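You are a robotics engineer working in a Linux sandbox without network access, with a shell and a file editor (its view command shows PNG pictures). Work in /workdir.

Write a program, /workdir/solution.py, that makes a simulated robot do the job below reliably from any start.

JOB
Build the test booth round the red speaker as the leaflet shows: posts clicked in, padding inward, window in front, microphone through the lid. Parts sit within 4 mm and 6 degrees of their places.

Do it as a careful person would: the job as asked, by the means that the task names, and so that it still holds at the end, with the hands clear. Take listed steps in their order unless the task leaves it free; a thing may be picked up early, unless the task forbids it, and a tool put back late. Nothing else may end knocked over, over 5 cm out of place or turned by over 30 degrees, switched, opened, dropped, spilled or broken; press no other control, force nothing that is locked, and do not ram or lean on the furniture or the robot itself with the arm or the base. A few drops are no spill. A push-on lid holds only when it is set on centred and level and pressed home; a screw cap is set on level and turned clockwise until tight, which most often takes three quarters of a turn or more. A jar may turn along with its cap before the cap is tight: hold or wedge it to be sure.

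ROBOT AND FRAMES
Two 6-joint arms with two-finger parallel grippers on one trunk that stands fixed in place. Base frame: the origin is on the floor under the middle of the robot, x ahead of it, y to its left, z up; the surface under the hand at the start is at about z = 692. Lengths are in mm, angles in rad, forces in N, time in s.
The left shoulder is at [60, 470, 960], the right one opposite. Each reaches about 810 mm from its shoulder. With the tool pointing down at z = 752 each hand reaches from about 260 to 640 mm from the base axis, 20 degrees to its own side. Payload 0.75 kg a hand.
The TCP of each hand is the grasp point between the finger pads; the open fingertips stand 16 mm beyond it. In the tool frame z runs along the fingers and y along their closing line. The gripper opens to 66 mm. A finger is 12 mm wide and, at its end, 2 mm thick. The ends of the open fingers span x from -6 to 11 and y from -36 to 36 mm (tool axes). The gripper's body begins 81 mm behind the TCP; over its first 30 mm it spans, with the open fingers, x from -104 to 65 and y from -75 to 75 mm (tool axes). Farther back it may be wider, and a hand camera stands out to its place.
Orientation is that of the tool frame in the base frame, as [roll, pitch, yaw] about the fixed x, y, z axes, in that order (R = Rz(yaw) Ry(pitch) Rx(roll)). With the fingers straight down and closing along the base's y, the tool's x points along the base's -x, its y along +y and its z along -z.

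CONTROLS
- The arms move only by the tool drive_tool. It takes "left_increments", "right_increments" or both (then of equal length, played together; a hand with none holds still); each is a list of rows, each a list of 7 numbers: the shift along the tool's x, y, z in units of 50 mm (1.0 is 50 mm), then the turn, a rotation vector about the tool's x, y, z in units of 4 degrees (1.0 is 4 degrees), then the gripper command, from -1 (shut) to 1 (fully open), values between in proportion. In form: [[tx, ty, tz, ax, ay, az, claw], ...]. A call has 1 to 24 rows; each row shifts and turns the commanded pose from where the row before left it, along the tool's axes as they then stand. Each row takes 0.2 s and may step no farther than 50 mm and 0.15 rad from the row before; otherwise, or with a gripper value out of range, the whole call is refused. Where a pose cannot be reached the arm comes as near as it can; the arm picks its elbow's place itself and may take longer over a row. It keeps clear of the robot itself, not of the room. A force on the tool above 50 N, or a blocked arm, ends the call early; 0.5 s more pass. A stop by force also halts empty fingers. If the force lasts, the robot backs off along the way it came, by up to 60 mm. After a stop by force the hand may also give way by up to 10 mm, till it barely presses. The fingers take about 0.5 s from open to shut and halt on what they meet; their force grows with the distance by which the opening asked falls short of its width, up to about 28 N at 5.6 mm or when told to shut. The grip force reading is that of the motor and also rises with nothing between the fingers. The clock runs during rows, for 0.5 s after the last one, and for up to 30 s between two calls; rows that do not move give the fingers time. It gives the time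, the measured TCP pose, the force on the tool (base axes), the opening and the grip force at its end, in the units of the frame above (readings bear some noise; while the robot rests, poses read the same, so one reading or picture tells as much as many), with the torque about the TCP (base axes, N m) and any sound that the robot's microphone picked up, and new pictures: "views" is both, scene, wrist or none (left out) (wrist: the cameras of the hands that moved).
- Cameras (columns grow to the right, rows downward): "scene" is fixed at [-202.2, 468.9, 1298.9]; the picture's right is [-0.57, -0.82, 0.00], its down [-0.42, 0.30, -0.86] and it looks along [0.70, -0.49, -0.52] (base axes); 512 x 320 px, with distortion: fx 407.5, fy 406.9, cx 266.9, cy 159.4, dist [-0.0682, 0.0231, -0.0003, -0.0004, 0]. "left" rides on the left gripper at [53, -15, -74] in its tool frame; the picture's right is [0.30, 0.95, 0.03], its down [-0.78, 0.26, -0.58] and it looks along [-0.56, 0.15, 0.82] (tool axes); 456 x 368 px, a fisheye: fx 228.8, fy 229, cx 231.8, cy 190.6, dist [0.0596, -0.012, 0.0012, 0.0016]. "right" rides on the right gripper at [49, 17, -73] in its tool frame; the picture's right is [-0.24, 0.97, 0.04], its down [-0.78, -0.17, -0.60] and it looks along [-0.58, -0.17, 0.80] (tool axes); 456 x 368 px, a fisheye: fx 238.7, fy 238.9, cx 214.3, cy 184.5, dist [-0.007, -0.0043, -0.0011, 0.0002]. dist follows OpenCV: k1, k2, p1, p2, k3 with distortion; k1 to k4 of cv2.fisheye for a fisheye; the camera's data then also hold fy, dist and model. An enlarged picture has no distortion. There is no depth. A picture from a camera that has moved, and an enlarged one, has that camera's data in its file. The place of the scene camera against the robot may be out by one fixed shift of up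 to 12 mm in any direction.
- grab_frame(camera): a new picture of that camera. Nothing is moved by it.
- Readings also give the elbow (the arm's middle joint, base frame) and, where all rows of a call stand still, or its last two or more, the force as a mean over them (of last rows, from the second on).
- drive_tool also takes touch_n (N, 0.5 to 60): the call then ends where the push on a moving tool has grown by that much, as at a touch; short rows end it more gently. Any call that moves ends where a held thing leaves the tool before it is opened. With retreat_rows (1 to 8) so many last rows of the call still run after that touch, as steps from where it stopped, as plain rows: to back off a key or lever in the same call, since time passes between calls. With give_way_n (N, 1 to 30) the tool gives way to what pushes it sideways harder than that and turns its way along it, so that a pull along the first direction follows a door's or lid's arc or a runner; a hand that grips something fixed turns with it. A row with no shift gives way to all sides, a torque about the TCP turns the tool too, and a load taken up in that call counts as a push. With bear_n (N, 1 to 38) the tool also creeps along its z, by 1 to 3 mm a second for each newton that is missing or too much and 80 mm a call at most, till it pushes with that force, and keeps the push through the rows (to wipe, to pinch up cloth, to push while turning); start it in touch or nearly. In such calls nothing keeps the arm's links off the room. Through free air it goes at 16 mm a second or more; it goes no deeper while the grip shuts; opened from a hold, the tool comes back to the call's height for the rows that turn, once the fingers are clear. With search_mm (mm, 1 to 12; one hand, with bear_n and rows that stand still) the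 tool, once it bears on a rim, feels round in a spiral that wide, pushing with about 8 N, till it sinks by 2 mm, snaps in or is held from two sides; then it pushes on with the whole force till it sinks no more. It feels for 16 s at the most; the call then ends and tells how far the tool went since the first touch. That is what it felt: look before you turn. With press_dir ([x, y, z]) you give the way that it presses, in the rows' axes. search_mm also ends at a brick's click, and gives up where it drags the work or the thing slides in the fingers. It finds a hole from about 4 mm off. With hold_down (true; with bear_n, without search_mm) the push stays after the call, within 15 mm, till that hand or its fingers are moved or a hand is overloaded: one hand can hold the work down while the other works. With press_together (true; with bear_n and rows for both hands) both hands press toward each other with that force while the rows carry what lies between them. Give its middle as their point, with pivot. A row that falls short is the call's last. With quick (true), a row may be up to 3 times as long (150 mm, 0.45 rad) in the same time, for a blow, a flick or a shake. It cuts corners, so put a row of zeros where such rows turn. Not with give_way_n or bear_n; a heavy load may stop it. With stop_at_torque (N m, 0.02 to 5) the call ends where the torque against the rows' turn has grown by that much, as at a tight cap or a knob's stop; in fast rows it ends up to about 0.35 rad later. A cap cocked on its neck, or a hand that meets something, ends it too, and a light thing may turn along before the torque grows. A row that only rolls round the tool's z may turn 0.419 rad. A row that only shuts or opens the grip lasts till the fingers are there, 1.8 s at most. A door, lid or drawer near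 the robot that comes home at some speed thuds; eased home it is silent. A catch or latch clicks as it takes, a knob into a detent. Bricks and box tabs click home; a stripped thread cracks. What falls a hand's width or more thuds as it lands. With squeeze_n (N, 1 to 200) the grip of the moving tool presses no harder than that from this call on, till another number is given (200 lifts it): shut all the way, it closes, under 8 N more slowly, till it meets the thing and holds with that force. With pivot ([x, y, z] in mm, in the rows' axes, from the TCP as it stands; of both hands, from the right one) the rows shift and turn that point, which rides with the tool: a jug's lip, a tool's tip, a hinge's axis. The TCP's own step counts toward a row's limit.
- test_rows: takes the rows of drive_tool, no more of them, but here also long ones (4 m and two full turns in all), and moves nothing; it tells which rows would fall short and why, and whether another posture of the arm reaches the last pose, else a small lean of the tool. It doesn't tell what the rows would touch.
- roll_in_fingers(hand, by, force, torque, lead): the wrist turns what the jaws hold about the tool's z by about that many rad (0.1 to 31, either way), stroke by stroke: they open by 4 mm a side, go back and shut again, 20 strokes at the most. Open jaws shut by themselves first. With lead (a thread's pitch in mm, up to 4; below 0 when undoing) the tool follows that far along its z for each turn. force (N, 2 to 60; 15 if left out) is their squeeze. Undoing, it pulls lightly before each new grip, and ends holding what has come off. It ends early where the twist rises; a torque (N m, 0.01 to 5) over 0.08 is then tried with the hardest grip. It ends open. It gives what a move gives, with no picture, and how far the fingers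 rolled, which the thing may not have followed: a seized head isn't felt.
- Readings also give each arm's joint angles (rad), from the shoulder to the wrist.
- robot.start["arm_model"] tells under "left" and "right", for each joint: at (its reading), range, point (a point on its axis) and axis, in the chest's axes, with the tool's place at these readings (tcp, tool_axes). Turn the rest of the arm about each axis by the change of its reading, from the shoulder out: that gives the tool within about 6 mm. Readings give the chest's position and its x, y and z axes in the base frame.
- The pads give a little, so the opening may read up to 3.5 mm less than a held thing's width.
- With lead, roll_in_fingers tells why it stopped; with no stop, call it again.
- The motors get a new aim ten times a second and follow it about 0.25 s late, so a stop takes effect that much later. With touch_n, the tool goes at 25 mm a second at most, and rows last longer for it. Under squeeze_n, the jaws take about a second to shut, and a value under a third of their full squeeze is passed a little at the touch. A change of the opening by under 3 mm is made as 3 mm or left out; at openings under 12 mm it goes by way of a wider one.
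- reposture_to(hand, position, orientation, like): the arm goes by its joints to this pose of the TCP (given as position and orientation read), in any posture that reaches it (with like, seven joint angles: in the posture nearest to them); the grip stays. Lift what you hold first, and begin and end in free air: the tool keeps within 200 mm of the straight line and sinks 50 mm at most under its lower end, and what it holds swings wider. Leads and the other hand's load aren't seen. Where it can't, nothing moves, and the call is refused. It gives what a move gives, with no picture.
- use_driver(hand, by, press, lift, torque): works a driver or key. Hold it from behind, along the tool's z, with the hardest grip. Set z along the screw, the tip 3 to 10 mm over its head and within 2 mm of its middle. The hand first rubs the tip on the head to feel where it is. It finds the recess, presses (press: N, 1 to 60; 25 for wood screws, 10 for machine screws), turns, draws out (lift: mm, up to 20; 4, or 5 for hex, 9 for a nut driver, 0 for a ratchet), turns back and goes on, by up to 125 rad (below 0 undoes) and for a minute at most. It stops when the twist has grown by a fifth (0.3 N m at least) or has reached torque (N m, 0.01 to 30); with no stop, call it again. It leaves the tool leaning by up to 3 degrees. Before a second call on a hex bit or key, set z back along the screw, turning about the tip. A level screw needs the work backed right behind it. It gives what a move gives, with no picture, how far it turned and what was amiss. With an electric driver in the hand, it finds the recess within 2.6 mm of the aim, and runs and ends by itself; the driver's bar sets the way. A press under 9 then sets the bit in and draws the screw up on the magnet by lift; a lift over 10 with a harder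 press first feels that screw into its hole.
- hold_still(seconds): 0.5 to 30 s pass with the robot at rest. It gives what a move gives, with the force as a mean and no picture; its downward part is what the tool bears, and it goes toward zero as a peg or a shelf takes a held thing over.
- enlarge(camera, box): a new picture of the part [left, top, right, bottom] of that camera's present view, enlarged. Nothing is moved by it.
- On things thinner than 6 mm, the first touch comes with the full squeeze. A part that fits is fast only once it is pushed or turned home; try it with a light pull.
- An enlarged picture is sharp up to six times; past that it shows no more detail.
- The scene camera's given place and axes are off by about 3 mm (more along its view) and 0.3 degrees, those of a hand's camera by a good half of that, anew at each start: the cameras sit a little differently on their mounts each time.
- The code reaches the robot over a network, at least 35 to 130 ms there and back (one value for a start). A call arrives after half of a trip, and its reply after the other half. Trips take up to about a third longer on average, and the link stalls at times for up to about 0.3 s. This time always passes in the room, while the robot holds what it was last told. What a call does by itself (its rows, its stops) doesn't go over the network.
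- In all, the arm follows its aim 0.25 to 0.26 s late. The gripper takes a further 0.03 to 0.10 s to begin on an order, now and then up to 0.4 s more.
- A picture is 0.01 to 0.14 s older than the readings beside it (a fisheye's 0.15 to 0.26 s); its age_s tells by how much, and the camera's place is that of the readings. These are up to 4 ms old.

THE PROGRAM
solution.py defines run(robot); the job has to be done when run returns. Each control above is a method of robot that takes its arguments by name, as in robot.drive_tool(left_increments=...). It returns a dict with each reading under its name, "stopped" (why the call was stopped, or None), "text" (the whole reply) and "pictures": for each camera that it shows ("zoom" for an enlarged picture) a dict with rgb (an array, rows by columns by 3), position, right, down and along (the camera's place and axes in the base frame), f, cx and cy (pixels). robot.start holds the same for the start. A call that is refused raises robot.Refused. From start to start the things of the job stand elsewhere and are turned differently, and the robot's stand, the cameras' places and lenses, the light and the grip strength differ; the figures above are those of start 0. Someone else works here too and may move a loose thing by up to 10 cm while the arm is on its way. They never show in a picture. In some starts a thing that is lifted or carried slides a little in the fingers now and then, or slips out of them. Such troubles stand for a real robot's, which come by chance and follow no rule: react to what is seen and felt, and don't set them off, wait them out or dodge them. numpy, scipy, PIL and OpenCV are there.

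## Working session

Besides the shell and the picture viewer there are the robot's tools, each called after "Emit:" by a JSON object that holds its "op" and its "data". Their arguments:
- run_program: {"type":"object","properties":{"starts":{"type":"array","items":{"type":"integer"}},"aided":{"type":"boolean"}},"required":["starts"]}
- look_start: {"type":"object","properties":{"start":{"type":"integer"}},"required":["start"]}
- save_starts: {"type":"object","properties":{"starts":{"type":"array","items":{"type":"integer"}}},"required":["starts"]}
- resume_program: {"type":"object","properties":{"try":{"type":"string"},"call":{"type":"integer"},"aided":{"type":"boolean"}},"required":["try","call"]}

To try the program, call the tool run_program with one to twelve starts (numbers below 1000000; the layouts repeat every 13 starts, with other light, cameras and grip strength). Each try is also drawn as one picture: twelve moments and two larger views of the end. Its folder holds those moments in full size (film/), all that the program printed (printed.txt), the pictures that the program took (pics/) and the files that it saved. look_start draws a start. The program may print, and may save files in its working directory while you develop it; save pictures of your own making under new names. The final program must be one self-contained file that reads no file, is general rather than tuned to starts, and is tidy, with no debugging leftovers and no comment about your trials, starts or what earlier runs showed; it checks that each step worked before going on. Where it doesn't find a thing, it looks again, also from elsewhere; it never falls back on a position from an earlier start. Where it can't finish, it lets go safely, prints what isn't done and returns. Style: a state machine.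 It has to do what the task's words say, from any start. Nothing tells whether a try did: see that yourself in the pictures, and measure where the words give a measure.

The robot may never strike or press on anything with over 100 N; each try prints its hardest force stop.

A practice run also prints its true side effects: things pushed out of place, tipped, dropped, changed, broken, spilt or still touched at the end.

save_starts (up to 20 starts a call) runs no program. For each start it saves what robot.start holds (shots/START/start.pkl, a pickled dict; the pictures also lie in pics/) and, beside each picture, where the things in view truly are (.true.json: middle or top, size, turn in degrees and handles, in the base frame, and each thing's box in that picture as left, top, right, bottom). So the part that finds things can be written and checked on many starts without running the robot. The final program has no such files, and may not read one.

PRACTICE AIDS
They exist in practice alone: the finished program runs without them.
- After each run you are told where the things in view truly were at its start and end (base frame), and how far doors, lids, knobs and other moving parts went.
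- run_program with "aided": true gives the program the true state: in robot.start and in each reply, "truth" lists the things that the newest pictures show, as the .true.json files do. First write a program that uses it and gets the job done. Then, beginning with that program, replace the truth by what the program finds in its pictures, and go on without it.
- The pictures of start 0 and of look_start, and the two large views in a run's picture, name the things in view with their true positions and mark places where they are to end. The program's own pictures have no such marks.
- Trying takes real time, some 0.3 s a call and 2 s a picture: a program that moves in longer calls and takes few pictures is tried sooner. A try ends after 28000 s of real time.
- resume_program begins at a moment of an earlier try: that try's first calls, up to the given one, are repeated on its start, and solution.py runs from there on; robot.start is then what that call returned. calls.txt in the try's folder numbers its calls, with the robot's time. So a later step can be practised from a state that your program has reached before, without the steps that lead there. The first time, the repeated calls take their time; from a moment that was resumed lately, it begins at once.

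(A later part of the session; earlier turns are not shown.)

```bash
cd /workdir && cat src/a_geom.py src/b_picture.py src/c_shapes.py
```

```text
import itertools
import math

import cv2
import numpy as np
from scipy.linalg import block_diag
from scipy.optimize import linear_sum_assignment
from scipy.sparse.csgraph import dijkstra
from scipy.spatial import ConvexHull
from scipy.spatial.distance import cdist
from scipy.spatial.transform import Rotation

X, Y, Z = np.eye(3)
DEG = math.pi / 180


# ---------------------------------------------------------------- geometry

def rot(vector):
    return cv2.Rodrigues(np.asarray(vector, float))[0]


def rotvec(matrix):
    return Rotation.from_matrix(matrix).as_rotvec()


def pose(position=(0, 0, 0), axes=None):
    out = np.eye(4)
    out[:3, 3] = position
    if axes is not None:
        out[:3, :3] = axes
    return out


def upright(position, yaw):
    return pose(position, rot(Z * yaw))


def inv(frame):
    return pose(-frame[:3, :3].T @ frame[:3, 3], frame[:3, :3].T)


def apply(frame, points):
    return np.asarray(points, float) @ frame[:3, :3].T + frame[:3, 3]


def shifted(frame, by):
    return pose(frame[:3, 3] + by, frame[:3, :3])


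def unit(vector):
    vector = np.asarray(vector, float)
    return vector / np.maximum(np.linalg.norm(vector, axis=-1, keepdims=True), 1e-12)


def norm(vector):
    return float(np.linalg.norm(vector))


def wrap(angle, period=2 * math.pi):
    return (angle + period / 2) % period - period / 2


def yaw_of(frame):
    return math.atan2(frame[1, 0] - frame[0, 1], frame[0, 0] + frame[1, 1])


def tilt_of(frame):
    return math.acos(np.clip(frame[2, 2], -1, 1))


def between(a, b, share):
    turn = rotvec(a[:3, :3].T @ b[:3, :3])
    return pose(a[:3, 3] + share * (b[:3, 3] - a[:3, 3]), a[:3, :3] @ rot(turn * share))


def stride_between(a, b, lever):
    """The larger of the shift and of the turn at the end of a lever."""
    return max(norm(b[:3, 3] - a[:3, 3]), lever * norm(rotvec(a[:3, :3].T @ b[:3, :3])), 1e-6)


def tool_axes(heading, lean=0.0):
    """Fingers down, leaning by `lean` toward `heading`, closing level and across it."""
    return rot(Z * heading) @ rot(-Y * lean) @ np.diag([-1.0, 1.0, -1.0])


# ---------------------------------------------------------------- pictures

BLURS = (7.0, 4.7, 3.2, 2.2, 1.5, 1.0)


class Picture:
    """A picture with its lens, the camera's place as it was read (`frame`) and as it is believed (`camera`)."""

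    def __init__(self, data, camera=None):
        self.camera, self.known_slopes = camera, {}
        self.rgb = np.asarray(data["rgb"], np.float32)
        self.size = np.array(self.rgb.shape[1::-1])
        self.f = np.array([data["f"], data.get("fy", data["f"])], float)
        self.centre = np.array([data["cx"], data["cy"]], float) - 0.5
        self.fisheye = data.get("model") == "fisheye"
        self.dist = np.asarray(data.get("dist", np.zeros(5)), float)
        u, _, vt = np.linalg.svd(np.array([data["right"], data["down"], data["along"]], float).T)
        self.frame = pose(data["position"], u @ vt)

    def project(self, points):
        """Pixels of points given in the camera's frame."""
        k = self.dist
        flat, depth = points[..., :2], points[..., 2:]
        if self.fisheye:
            radius = np.maximum(np.linalg.norm(flat, axis=-1, keepdims=True), 1e-9)
            angle = np.arctan2(radius, depth)
            a2 = np.minimum(angle, 1.4) ** 2
            flat = flat / radius * angle * (1 + a2 * (k[0] + a2 * (k[1] + a2 * (k[2] + a2 * k[3]))))
        else:
            flat = flat / np.maximum(depth, 1.0)
            if k.any():
                r2 = np.minimum((flat ** 2).sum(-1, keepdims=True), 1.5)
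                skew = np.array([k[3], k[2]])
                flat = flat * (1 + r2 * (k[0] + r2 * (k[1] + r2 * k[4])) + 2 * (flat @ skew)[..., None]) + r2 * skew
        return flat * self.f + self.centre

    def rays(self, pixels):
        """Unit rays, in the camera's frame, through pixels."""
        pixels = np.asarray(pixels, float)
        matrix = np.array([[self.f[0], 0, self.centre[0]], [0, self.f[1], self.centre[1]], [0, 0, 1]])
        straighten = cv2.fisheye.undistortPoints if self.fisheye else cv2.undistortPoints
        flat = straighten(np.ascontiguousarray(pixels.reshape(-1, 1, 2)), matrix, self.dist).reshape(pixels.shape)
        return unit(np.concatenate([flat, np.ones_like(flat[..., :1])], -1))

    def inside(self, pixels, border=3):
        return np.all((pixels > border) & (pixels < self.size - 1 - border), axis=-1)

    def slopes(self, blur):
        """Change of log colour along columns and rows, scaled so that a sharp step gives its height."""
        if blur not in self.known_slopes:
            smooth = cv2.GaussianBlur(np.log(self.rgb + 12), (0, 0), blur)
            gain = 2.5 * math.hypot(blur, 0.9) / 8
            self.known_slopes[blur] = [cv2.Sobel(smooth, -1, *order, scale=gain) for order in ((1, 0), (0, 1))]
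        return self.known_slopes[blur]


def sample(image, pixels, border=cv2.BORDER_REPLICATE):
    return cv2.remap(image, np.asarray(pixels, np.float32), None, cv2.INTER_LINEAR, borderMode=border)


# ---------------------------------------------------------------- shapes of the parts
# Proportions of the kit. Its true size is these times a width and a height factor found in the pictures.

BASE_HALF, BASE_HIGH, BASE_SIDE = 95.0, 24.0, 22.7
SOCKET_AT, SOCKET_HALF = 66.1, 7.4
POCKET_HALF, POCKET_DEEP = (45.9, 28.85), 5.0
BLOCK_HALF, BLOCK_HIGH = (44.8, 27.8), 14.5
SPEAKER_RADIUS, SPEAKER_HIGH = 24.8, 48.0
POST_HALF, POST_CORE, POST_SLOT, POST_HIGH = 9.9, 4.72, 3.26, 101.7
PEG_HALF, PEG_LONG = 6.5, 13.0
WALL_HALF, WALL_THICK, WALL_HIGH = 59.6, 4.8, 100.0
PAD_HALF, PAD_THICK, PAD_FOOT, PAD_TOP = 48.0, 12.0, 24.0, 82.0
LID_HALF, LID_HIGH, COLLAR_RADIUS, COLLAR_TOP, BORE_RADIUS = 80.35, 10.6, 16.8, 34.4, 7.5
MIC_RADIUS, MIC_HIGH, STEM_RADIUS, STEM_LONG = 10.9, 96.2, 6.1, 46.2
CAP_RADIUS, CAP_FOOT = 9.0, 92.0
RACK_HALF, RACK_HIGH, RACK_FLOOR = (140.25, 120.2), 25.7, 3.6
BOARD_HIGH = 7.0

CORNERS = np.array([(-1, -1), (1, -1), (1, 1), (-1, 1)], float)

# How log colour changes from outside an edge to inside it; ANY takes every change.
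ANY = (0.0, 0.0, 0.0)
DARK = (-0.45, -0.4, -0.3)
LIGHT = (0.4, 0.4, 0.35)
GREEN = (-1.0, 1.1, -0.15)
RED = (0.9, -0.8, -0.1)
ORANGE = (1.0, -0.3, -0.5)


class Shape:
    """Edges to look for, convex solids that hide them and boxes to keep clear of. z is up."""

    def __init__(self):
        self.edges = []     # ends, normals of the two faces, their widths, tints as outline and as crease
        self.drums = []     # radius, foot, top, tint
        self.solids = []    # corner points, plane normals, plane offsets
        self.boxes = []     # middle, half size
        self.low, self.high = np.full(3, np.inf), np.full(3, -np.inf)

    def bulk(self, half, foot, top, middle=(0, 0)):
        self.boxes.append((np.array([*middle, (foot + top) / 2]), np.array([*half * np.ones(2), (top - foot) / 2])))

    def corners(self):
        return np.array(list(itertools.product(*zip(self.low, self.high))))

    def ball(self):
        return (self.low + self.high) / 2, norm(self.high - self.low) / 2

    def span(self, points):
        self.low, self.high = np.min([self.low, *points], axis=0), np.max([self.high, *points], axis=0)

    def edge(self, a, b, first, second, widths, outline, crease):
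        self.edges.append(np.concatenate([a, b, first, second, widths, outline, crease]).astype(float))
        self.span([a, b])

    def solid(self, points):
        points = np.asarray(points, float)
        planes = np.unique(ConvexHull(points).equations.round(6), axis=0)
        self.solids.append((points, planes[:, :3], -planes[:, 3]))
        self.span(points)

    def cuboid(self, low, high):
        self.solid([(x, y, z) for x in (low[0], high[0]) for y in (low[1], high[1]) for z in (low[2], high[2])])

    def rim(self, outline, z, up, widths, tint, crease, hole=False):
        """Level edges round an anticlockwise outline, at its top (up = 1) or its foot (up = -1)."""
        for a, b in zip(outline, np.roll(outline, -1, 0)):
            side = unit([b[1] - a[1], a[0] - b[0], 0]) * (-1 if hole else 1)
            self.edge([*a, z], [*b, z], Z * up, side, widths, tint, crease)

    def prism(self, outline, foot, top, tint, crease=ANY, footed=True, across=20.0):
        """Edges of an upright prism on an anticlockwise outline."""
        outline = np.asarray(outline, float)
        self.rim(outline, top, 1, (across, top - foot), tint, crease)
        if footed:
            self.rim(outline, foot, -1, (across, top - foot), tint, crease)
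        for before, here, after in zip(np.roll(outline, 1, 0), outline, np.roll(outline, -1, 0)):
            a, b = here - before, after - here
            if a[0] * b[1] - a[1] * b[0] > 0:
                self.edge([*here, foot], [*here, top], unit([a[1], -a[0], 0]), unit([b[1], -b[0], 0]),
                          (norm(a), norm(b)), tint, ANY)

    def box(self, half, foot, top, tint, crease=ANY, footed=True):
        self.prism(CORNERS * half, foot, top, tint, crease, footed, 2 * min(half))
        self.cuboid((-half[0], -half[1], foot), (*half, top))
        self.bulk(half, foot, top)

    def drum(self, radius, foot, top, tint, crease=ANY, footed=True, topped=True):
        if topped:
            self.rim(circle(radius), top, 1, (radius, top - foot), tint, crease)
        if footed:
            self.rim(circle(radius), foot, -1, (radius, top - foot), tint, crease)
        self.drums.append((radius, foot, top, tint))
        self.solid([(*p, z) for p in circle(radius * 0.99, 12) for z in (foot, top)])
        self.bulk(0.9 * radius, foot, top)


def circle(radius, sides=24):
    angles = np.arange(sides) * 2 * math.pi / sides
    return np.stack([np.cos(angles), np.sin(angles)], 1) * radius * (1.006 if sides == 24 else 1)


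def base_shape():
    """Origin in the middle of the top face, x along the pocket."""
    shape = Shape()
    shape.prism(CORNERS * BASE_HALF, -BASE_SIDE, 0, DARK, LIGHT)
    for corner in CORNERS:
        shape.rim(corner * SOCKET_AT + CORNERS * SOCKET_HALF, 0, 1, (20, 60), LIGHT, LIGHT, hole=True)
    shape.rim(CORNERS * POCKET_HALF, 0, 1, (20, POCKET_DEEP), -np.array(ORANGE), LIGHT, hole=True)
    for sign in (-1, 1):
        shape.cuboid((sign * POCKET_HALF[0], -BASE_HALF, -BASE_HIGH), (sign * BASE_HALF, BASE_HALF, 0))
        shape.cuboid((-BASE_HALF, sign * POCKET_HALF[1], -BASE_HIGH), (BASE_HALF, sign * BASE_HALF, 0))
    shape.bulk(BASE_HALF, -BASE_HIGH, 0)
    return shape


def block_shape():
    shape = Shape()
    shape.box(BLOCK_HALF, 0, BLOCK_HIGH, ANY)
    return shape


def speaker_shape():
    shape = Shape()
    shape.drum(SPEAKER_RADIUS, 0, SPEAKER_HIGH, RED)
    return shape


def post_shape():
    """Origin at the shoulder above the peg."""
    shape = Shape()
    h, c, s = POST_HALF, POST_CORE, POST_SLOT
    quarter = np.array([(h, -s), (c, -s), (c, s), (h, s), (h, h)])
    shape.prism(np.concatenate([quarter @ rot(Z * k * math.pi / 2)[:2, :2].T for k in range(4)]),
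                0, POST_HIGH, ANY, across=h - s)
    shape.cuboid((-c, -c, 0), (c, c, POST_HIGH))
    for corner in CORNERS:
        shape.cuboid((*corner * s, 0), (*corner * h, POST_HIGH))
    shape.bulk(h, -PEG_LONG, POST_HIGH)
    return shape


def pane_shape(padded):
    """Origin in the middle of the lower edge, x along it, the padding toward +y."""
    shape = Shape()
    half = (WALL_HALF, WALL_THICK / 2)
    if padded:
        shape.box(half, 0, WALL_HIGH, GREEN)
        shape.cuboid((-PAD_HALF - 1, half[1], PAD_FOOT - 1), (PAD_HALF + 1, half[1] + PAD_THICK + 1, PAD_TOP + 1))
        shape.bulk((PAD_HALF, PAD_THICK / 2), PAD_FOOT, PAD_TOP, (0, half[1] + PAD_THICK / 2))
    else:
        shape.prism(CORNERS * half, 0, WALL_HIGH, ANY, across=WALL_THICK)
        shape.bulk(half, 0, WALL_HIGH)
    return shape


def lid_shape():
    shape = Shape()
    shape.box((LID_HALF, LID_HALF), 0, LID_HIGH, GREEN, LIGHT)
    shape.drum(COLLAR_RADIUS, LID_HIGH, COLLAR_TOP, DARK)
    shape.rim(circle(BORE_RADIUS), COLLAR_TOP, 1, (9, 60), LIGHT, LIGHT, hole=True)
    return shape


def microphone_shape():
    """Origin at the tip of the stem."""
    shape = Shape()
    shape.drum(STEM_RADIUS, 0, STEM_LONG, ANY, topped=False)
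    shape.drum(MIC_RADIUS, STEM_LONG, CAP_FOOT, ANY, topped=False)
    shape.rim(circle(CAP_RADIUS), MIC_HIGH, 1, (CAP_RADIUS, 60), ANY, ANY)
    return shape


def slab_shape(high):
    """The rack or the board: origin in the middle of the top face, x along the row of posts."""
    shape = Shape()
    shape.box(RACK_HALF, -high, 0, ANY)
    return shape


def hand_shape(opening):
    """What a hand may hide, in the tool frame."""
    shape = Shape()
    for sign in (-1, 1):
        shape.solid([(side * x, sign * (opening / 2 + y), z) for z, x, thick in ((18, 7.5, 4), (-45, 31, 22), (-58, 36, 23))
                     for side in (-1, 1) for y in (-1, thick)])
        shape.cuboid((-25, sign * opening / 2, -58), (25, sign * (opening / 2 + 22), -81))
    shape.cuboid((-24, -77, -110), (26, 77, -80))
    shape.cuboid((-32, -38, -230), (32, 38, -110))
    shape.cuboid((-125, -30, -155), (-32, 30, -110))
    return shape


def hand_balls(opening, camera):
    """Balls (x, y, z, radius) that fill a hand, in the tool frame; those of the fingers come first."""
    finger = ((3, 2, 13, 3), (5.5, 3, 5, 4.5), (8.5, 4.5, -6, 6), (11, 6.5, -18, 8), (14, 8.5, -32, 10),
              (21, 10, -53, 13), (6, 10, -50, 12), (13, 10, -72, 14))
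    balls = [(side * x, sign * (opening / 2 + y), z, r) for x, y, z, r in finger for side in (-1, 1) for sign in (-1, 1)]
    balls += [(0, y, -98, 25) for y in (-58, -30, 0, 30, 58)] + [(24, y, -106, 15) for y in (-55, -20, 20, 55)]
    balls += [(*camera + (7, 0, -9), 17), (0, 0, -138, 42), (0, 0, -185, 44), (-50, 0, -135, 20), (-95, 0, -133, 38)]
    return np.array(balls, float)


FINGER_BALLS = 32
```

```bash
cd /workdir && cat src/d_belief.py src/e_fit.py src/f_chain.py
```

```text
# ---------------------------------------------------------------- what is known of the scene

class Belief:
    """All uncertain quantities, six numbers to each member, with one covariance (mm, degrees, percent)."""

    def __init__(self):
        self.members, self.covariance = [], np.zeros((0, 0))
        self.size = Offsets(self, (5, 7, 0, 0, 0, 0))

    @property
    def scale(self):
        return 1 + self.size.local[[0, 0, 1]] / 100

    def add(self, member):
        self.members.append(member)
        self.covariance = block_diag(self.covariance, np.zeros((6, 6)))
        return slice(len(self.covariance) - 6, len(self.covariance))

    def saved(self):
        return [member.local for member in self.members], self.covariance.copy()

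    def restore(self, saved):
        for member, local in zip(self.members, saved[0]):
            member.local = local
        self.covariance = saved[1].copy()


class Offsets:
    """Six uncertain numbers."""

    def __init__(self, belief, spread):
        self.belief, self.local = belief, np.zeros(6)
        self.rows = belief.add(self)
        self.doubt(spread)

    def nudged(self, start, change):
        return start + change

    def doubt(self, spread, afresh=False, about=None):
        """Adds a spread, taken along the axes of the frame `about` (as seen from this member) if one is given."""
        covariance = self.belief.covariance
        if afresh:
            covariance[self.rows] = covariance[:, self.rows] = 0
        ways = np.diag(np.asarray(spread, float))
        if about is not None:
            ways = ways @ twists_of(about) / (1, 1, 1, DEG, DEG, DEG)
        covariance[self.rows, self.rows] += ways.T @ ways

    def spread(self):
        return np.sqrt(np.abs(np.diag(self.belief.covariance)[self.rows]))


class Node(Offsets):
    """An uncertain frame that may carry a shape. `local` is its place on its parent, counted from `seat`."""

    def __init__(self, belief, shape=None, parent=None, local=None, spread=(0,) * 6, seat=(0, 0, 0), scaled=True):
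        super().__init__(belief, spread)
        self.shape, self.scaled = shape, scaled
        self.parent, self.seat = parent, np.asarray(seat, float)
        self.local = np.eye(4) if local is None else local

    @property
    def scale(self):
        return self.belief.scale if self.scaled else np.ones(3)

    def put(self, parent, local, spread, seat=(0, 0, 0), about=None):
        self.parent, self.local, self.seat = parent, local, np.asarray(seat, float)
        self.doubt(spread, True, about)

    def nudged(self, start, change):
        return start @ pose(change[:3], rot(change[3:] * DEG))

    def world(self):
        own = shifted(self.local, self.seat * self.belief.scale)
        return own if self.parent is None else self.parent.world() @ own

    def at(self, point=(0, 0, 0)):
        """Where a point given in kit units lies in the base frame."""
        return apply(self.world(), np.asarray(point, float) * self.scale)

    def motions(self):
        """The members that this frame's place depends on, each with its six twists in the base frame."""
        return [(self, twists_of(self.world()))] + ([] if self.parent is None else self.parent.motions())


def twists_of(frame):
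    """Rows of speed at the origin and spin: for 1 mm along, then 1 degree about, each axis of the frame."""
    axes = frame[:3, :3].T
    return np.block([[axes, np.zeros((3, 3))], [np.cross(frame[:3, 3], axes) * DEG, axes * DEG]])


# ---------------------------------------------------------------- fitting shapes to pictures

class Marks:
    """Points on the edges that one picture shows, each in the frame of its own part."""

    def __init__(self, picture, parts, screens, spacing):
        self.picture, self.parts = picture, parts
        to_camera = inv(picture.camera.world())
        rows = [np.zeros((0, 14))]
        for index, part in enumerate(parts):
            found = self._facing(part.shape, to_camera @ part.world(), part.scale, spacing)
            rows.append(np.column_stack([found, np.full(len(found), index)]))
        self.keep(np.concatenate(rows))
        points = self.in_camera()
        shown = (points[:, 2] > 20) & picture.inside(picture.project(points))
        self.keep(self.rows[shown][~hidden(points[shown], to_camera, {*parts, *screens})])

    def keep(self, rows):
        self.rows = rows
        self.points, self.tangents, self.outward, self.tints = (rows[:, k:k + 3] for k in (0, 3, 6, 9))
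        self.edge, self.owner = rows[:, 12].astype(int), rows[:, 13].astype(int)

    def _facing(self, shape, to_camera, scale, spacing):
        eye = inv(to_camera)[:3, 3]
        edges = list(shape.edges)
        for radius, foot, top, tint in shape.drums:
            gap = math.hypot(eye[0], eye[1]) / scale[0]
            for sign in (-1, 1) if gap > 1.2 * radius else ():
                angle = math.atan2(eye[1], eye[0]) + sign * math.acos(radius / gap)
                out = np.array([math.cos(angle), math.sin(angle), 0])
                toward = unit(eye * (1, 1, 0) / scale[0] - out * radius)
                edges.append(np.concatenate([out * radius + Z * foot, out * radius + Z * top, toward,
                                             unit(out - 0.01 * toward), (99, 99), tint, tint]))
        edges = np.array(edges)
        a, b = edges[:, :3], edges[:, 3:6]
        focal = self.picture.f[0]
        sweep = np.linalg.norm(unit(a * scale - eye) - unit(b * scale - eye), axis=1) * focal
        counts = np.where(sweep > 3, np.clip(np.round(sweep / spacing), 1, 60), 0).astype(int)
        number = np.repeat(np.arange(len(edges)), counts)
        share = (np.arange(len(number)) - np.repeat(np.cumsum(counts) - counts, counts) + 0.5) / counts[number]
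        e = edges[number]
        points = e[:, :3] + share[:, None] * (e[:, 3:6] - e[:, :3])
        sight = eye - points * scale
        spread = focal / (sight ** 2).sum(1)
        first = (sight * e[:, 6:9]).sum(1) * e[:, 12] * spread
        second = (sight * e[:, 9:12]).sum(1) * e[:, 13] * spread
        crease = (first > 0) & (second > 0)
        clear = np.where(crease, np.minimum(first, second) > 3, np.maximum(first, second) > 0)
        outward = np.where((first > 0)[:, None], e[:, 9:12], e[:, 6:9])
        outward = np.where(crease[:, None], outward, outward + np.where(
            (np.maximum(first, second) < 20)[:, None], e[:, 6:9] + e[:, 9:12], 0))
        tints = np.where(crease[:, None], e[:, 17:20], e[:, 14:17])
        return np.column_stack([points, unit(e[:, 3:6] - e[:, :3]), outward, tints, number])[clear]

    def in_camera(self, offsets=0.0):
        to_camera = inv(self.picture.camera.world())
        points = self.points + offsets
        for index, part in enumerate(self.parts):
            own = self.owner == index
            points[..., own, :] = apply(to_camera @ part.world(), points[..., own, :] * part.scale)
        return points

    def in_picture(self):
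        """Pixels of the marks and the unit normals that point out of their edges."""
        nudges = 0.2 * np.array([0 * self.points, self.tangents, self.outward])
        pixels, along, out = self.picture.project(self.in_camera(nudges))
        normals = unit(along - pixels)[:, ::-1] * (1, -1)
        return pixels, normals * np.where(((out - pixels) * normals).sum(1) < 0, -1, 1)[:, None]

    def rates(self):
        """How the pixels change with each number of the belief."""
        camera, project = self.picture.camera, self.picture.project
        size, frame, points = camera.belief.size, camera.world(), self.in_camera()
        pixels = project(points)
        by_shift = (project(points + 0.01 * frame[:3, None, :3]) - pixels).transpose(1, 2, 0) * 100
        by_twist = np.concatenate([by_shift, np.cross(apply(frame, points)[:, None], by_shift)], -1)
        rates = np.zeros((len(points), 2, len(camera.belief.covariance)))
        for member, twists in camera.motions():
            rates[:, :, member.rows] -= by_twist @ twists.T
        for index, part in enumerate(self.parts):
            own = self.owner == index
            for member, twists in part.motions():
                rates[own, :, member.rows] += by_twist[own] @ twists.T
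        kept = size.local
        for k in (0, 1):
            size.local = kept + 0.01 * np.eye(6)[k]
            rates[:, :, size.rows.start + k] = (project(self.in_camera()) - pixels) * 100
        size.local = kept
        return rates


def hidden(points, to_camera, nodes):
    """Which points, given in a camera's frame, lie behind a solid of these nodes."""
    out = np.zeros(len(points), bool)
    for node in nodes:
        to_node = inv(to_camera @ node.world())
        eye = to_node[:3, 3] / node.scale
        rays = apply(to_node, points) / node.scale - eye
        middle, radius = node.shape.ball()
        near = np.flatnonzero(np.linalg.norm(np.cross(unit(rays), middle - eye), axis=1) < radius)
        for _, normals, offsets in node.shape.solids if len(near) else ():
            speed = rays[near] @ normals.T
            speed[np.abs(speed) < 1e-9] = 1e-9
            reach = (offsets - 0.06 - normals @ eye) / speed
            enter = np.where(speed < 0, reach, 0).max(1, initial=0)
            leave = np.where(speed > 0, reach, 1).min(1, initial=1)
            out[near] |= enter < leave
    return out


def strength(steps, tints):
    """0 to 1: how much colour steps (inside less outside) look like edges of these tints."""
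    size = np.sqrt(np.einsum("...k,...k->...", steps, steps))
    signed = np.einsum("...k,...k->...", steps, tints)
    value = np.maximum(np.where(np.any(tints != 0, axis=-1), signed, 0.6 * size) - 0.02, 0)
    return value / (value + 0.12)


class Fit:
    """Changes the belief, within its spread, until the parts' edges lie on those in the pictures."""

    def __init__(self, pictures, parts, screens):
        self.pictures, self.parts, self.screens = pictures, list(parts), screens
        self.belief = self.parts[0].belief
        self.start = self.belief.saved()
        values, vectors = np.linalg.eigh(self.belief.covariance)
        self.basis = vectors[:, values > 1e-9] * np.sqrt(values[values > 1e-9])
        self.state = np.zeros(self.basis.shape[1])
        self.normal = np.eye(len(self.state))
        self.marks, self.agreed, self.owner = [], np.zeros(0, bool), np.zeros(0, int)

    def set(self, state):
        self.state = state
        change = self.basis @ state
        for member, start in zip(self.belief.members, self.start[0]):
            member.local = member.nudged(start, change[member.rows])

    def accept(self):
        self.set(self.state)
        self.belief.covariance = self.basis @ np.linalg.solve(self.normal, self.basis.T)

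    def _marks(self, spacing):
        return [m for m in (Marks(p, self.parts, self.screens, spacing) for p in self.pictures) if len(m.rows)]

    def _linear(self, marks):
        """Pixels, normals and the pixels' change with the state over all pictures, and each picture's rows."""
        pixels, normals = (np.concatenate(column) for column in zip(*(m.in_picture() for m in marks)))
        rates = np.concatenate([m.rates() for m in marks])
        ends = np.cumsum([0] + [len(m.rows) for m in marks])
        return (pixels, normals, (rates.reshape(2 * len(pixels), -1) @ self.basis).reshape(len(pixels), 2, -1),
                [slice(a, b) for a, b in zip(ends, ends[1:])])

    def search(self, tries=600):
        """Coarse match: draws states from the expected spread and narrows in on the best."""
        random = np.random.default_rng(0)
        marks = self._marks(14)
        if not marks:
            return self
        total = sum(len(m.rows) for m in marks)
        for m in marks:
            m.keep(m.rows[random.permutation(len(m.rows))[:math.ceil(len(m.rows) * 130 / total)]])
        pixels, normals, rates, spans = self._linear(marks)
        flat = rates.reshape(2 * len(pixels), -1)
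        gains, ways = (a[..., -8:] for a in np.linalg.eigh(flat.T @ flat / len(pixels)))
        gains, rates, origin = np.sqrt(np.maximum(gains, 1e-9)), rates @ ways, self.state @ ways

        def merit(states, blur):
            places = pixels[:, None] + (rates @ states.T).transpose(0, 2, 1)
            score = sum(likeness(m.picture, blur, places[s], normals[s], m.tints) for m, s in zip(marks, spans))
            return score / len(pixels) - 0.004 * ((states + origin) ** 2 * np.minimum(gains / 3, 1)).sum(1)

        states = random.normal(size=(3 * tries, len(gains))) * np.where(gains > gains.max() / 8, 1.15, 0.4)
        states[0] = 0
        blur = min(BLURS, key=lambda b: abs(b - gains.max() / 5))
        for blur in BLURS[BLURS.index(blur):]:
            best = states[np.argsort(-merit(states, blur))[:tries // 30]]
            scatter = np.minimum(0.9 * blur / gains, 0.5) * random.uniform(0.2, 1.2, (tries, 1))
            states = np.concatenate([best, np.resize(best, scatter.shape) + random.normal(size=scatter.shape) * scatter])
        self.set(self.state + ways @ best[0])
        return self

    def refine(self, reaches=(6, 3, 2)):
        """Fine match: least squares on the edge found beside each mark, with a shrinking reach in pixels."""
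        for reach in reaches:
            self.marks = self._marks(7)
            if not self.marks:
                self.agreed, self.owner = self.agreed[:0], self.owner[:0]
                break
            pixels, normals, rates, spans = self._linear(self.marks)
            found = [edges_beside(m.picture, pixels[s], normals[s], m.tints, reach) for m, s in zip(self.marks, spans)]
            offsets, trust = (np.concatenate(column) for column in zip(*found))
            group = np.unique(np.concatenate([(k * 50 + m.owner) * 1000 + m.edge for k, m in enumerate(self.marks)]),
                              return_inverse=True)[1]
            rates = np.einsum("ni,nik->nk", normals, rates)
            step = np.zeros(len(self.state))
            for width in np.geomspace(reach, max(0.6, reach / 4), 5):
                weights = trust / (1 + ((offsets - rates @ step) / width) ** 2) ** 2
                weights = weights / (0.3 + 0.1 * np.bincount(group, weights)[group])
                self.normal = rates.T @ (rates * weights[:, None]) + np.eye(len(step))
                step = np.linalg.solve(self.normal, rates.T @ (weights * offsets) - self.state)
            self.set(self.state + step)
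            self.agreed = (np.abs(offsets - rates @ step) < 1.2) & (trust > 0.15)
            self.owner = np.concatenate([m.owner for m in self.marks])
        return self

    def match(self, part=None):
        """Share of the visible edges that the pictures confirm; low where few of them are in view."""
        agreed = self.agreed if part is None else self.agreed[self.owner == self.parts.index(part)]
        return agreed.sum() / max(len(agreed), 16)

    def merit(self):
        return (self.match() + self.match(self.parts[0])) / 2 - 0.002 * self.state @ self.state


def likeness(picture, blur, places, normals, tints):
    """For each trial (second axis of `places`), how many marks lie on a fitting edge of the blurred picture."""
    across, down = (sample(s, places, cv2.BORDER_CONSTANT) for s in picture.slopes(blur))
    nx, ny = normals.astype(np.float32).T[:, :, None, None]
    steps, along = -(across * nx + down * ny), across * ny - down * nx
    power = np.einsum("nck,nck->nc", steps, steps)
    aligned = power / (power + 3 * np.einsum("nck,nck->nc", along, along) + 1e-6)
    return (strength(steps, tints[:, None].astype(np.float32)) * aligned).sum(0)


def edges_beside(picture, pixels, normals, tints, reach):
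    """Distance along each normal to the likeliest edge, and that edge's strength."""
    span = np.arange(-reach - 3, reach + 3.1, 0.5)
    line = pixels[:, None] + span[None, :, None] * normals[:, None]
    along = (normals[:, ::-1] * (1, -1))[:, None]
    profile = sum(sample(picture.rgb, line + along * k) for k in (-2, -1, 0, 1, 2)) / 5
    logs = np.log(profile + 12)
    score = strength(1.25 * (logs[:, :-4] - logs[:, 4:]), tints[:, None])
    peak = (score[:, 4:-4] >= score[:, 3:-5]) & (score[:, 4:-4] >= score[:, 5:-3])
    score = score[:, 4:-4] * peak
    best = np.argmax(score * np.exp(-0.5 * (span[6:-6] / reach) ** 2), 1)
    rows = np.arange(len(pixels))[:, None]
    near = best[:, None] + 6 + np.arange(-4, 5)
    rise = profile[rows, near - 1] - profile[rows, near + 1]
    rise = np.einsum("nsk,nk->ns", rise, rise[:, 3:6].sum(1))
    rise = np.maximum(rise - 0.4 * rise[:, 3:6].max(1, keepdims=True), 0) + 1e-9
    return (rise * span[near]).sum(1) / rise.sum(1), score[rows[:, 0], best]


# ---------------------------------------------------------------- the arm's chain of joints

def about_y(angle):
    c, s = math.cos(angle), math.sin(angle)
    return np.array([[c, 0, s], [0, 1, 0], [-s, 0, c]])


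def about_z(angle):
    c, s = math.cos(angle), math.sin(angle)
    return np.array([[c, -s, 0], [s, c, 0], [0, 0, 1]])


class Chain:
    """Waist, shoulder, elbow and a three-joint wrist, with the same signs for both arms."""

    MOVING = [0, 1, 3, 4, 5, 6]

    def __init__(self, model, chest):
        point, axis = apply(chest, model["point"]), np.array(model["axis"]) @ chest[:3, :3].T
        tcp = apply(chest, model["tcp"])
        self.shoulder = point[1]
        upper, fore = point[3] - point[1], point[5] - point[3]
        self.upper, self.fore, self.hand = norm(upper), norm(fore), norm(tcp - point[5])
        self.signs = np.sign([axis[0, 2], 1, 1, axis[4] @ fore, 1, axis[6] @ (tcp - point[5])])
        at = self.joints(model["at"])
        self.crook = math.atan2(upper @ about_z(at[0])[:, 0], upper[2]) - at[1]
        self.low, self.high = np.sort(np.array(model["range"])[self.MOVING] * self.signs[:, None], axis=1).T

    def joints(self, reading):
        return np.array(reading)[self.MOVING] * self.signs

    def links(self, q):
        """Tool pose, and a point on each joint's axis with that axis."""
        waist = about_z(q[0])
        elbow = self.shoulder + waist @ about_y(q[1] + self.crook)[:, 2] * self.upper
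        forearm = waist @ about_y(q[1] + q[2])
        wrist = elbow + forearm[:, 2] * self.fore
        rolled = forearm @ about_z(q[3])
        axes = rolled @ about_y(q[4]) @ about_z(q[5])
        return (pose(wrist + axes[:, 2] * self.hand, axes),
                np.array([self.shoulder, self.shoulder, elbow, wrist, wrist, wrist]),
                np.array([Z, waist[:, 1], waist[:, 1], forearm[:, 2], rolled[:, 1], axes[:, 2]]))

    def tool(self, q):
        return self.links(q)[0]

    def rates(self, q):
        """For each joint, the tool's shift and turn per rad."""
        tool, points, axes = self.links(q)
        return np.hstack([np.cross(axes, tool[:3, 3] - points), axes])

    def solve(self, tool, near=None):
        """Joint angles for a tool pose, elbow up and wrist bent forward; None beyond the arm's length."""
        wrist = tool[:3, 3] - tool[:3, 2] * self.hand - self.shoulder
        gap = norm(wrist)
        bend = (gap ** 2 - self.upper ** 2 - self.fore ** 2) / (2 * self.upper * self.fore)
        if abs(bend) >= 1:
            return None
        bend = math.acos(bend)
        waist = math.atan2(wrist[1], wrist[0])
        pitch = (math.atan2(math.hypot(wrist[0], wrist[1]), wrist[2])
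                 - math.atan2(self.fore * math.sin(bend), self.upper + self.fore * math.cos(bend)))
        rest = (about_z(waist) @ about_y(pitch + bend)).T @ tool[:3, :3]
        q = np.array([waist, pitch - self.crook, bend + self.crook, math.atan2(rest[1, 2], rest[0, 2]),
                      math.acos(max(-1, min(1, rest[2, 2]))), math.atan2(rest[2, 1], -rest[2, 0])])
        return q if near is None else near + wrap(q - near)

    def room(self, q):
        """Angle left before a joint's end, a stretched elbow or a straight wrist; below 0 if there is none."""
        if q is None:
            return -1.0
        return min((q - self.low).min(), (self.high - q).min(), (q[2] - self.crook - 0.2) / 2, 2.7 - q[2], q[4] - 0.2)
```

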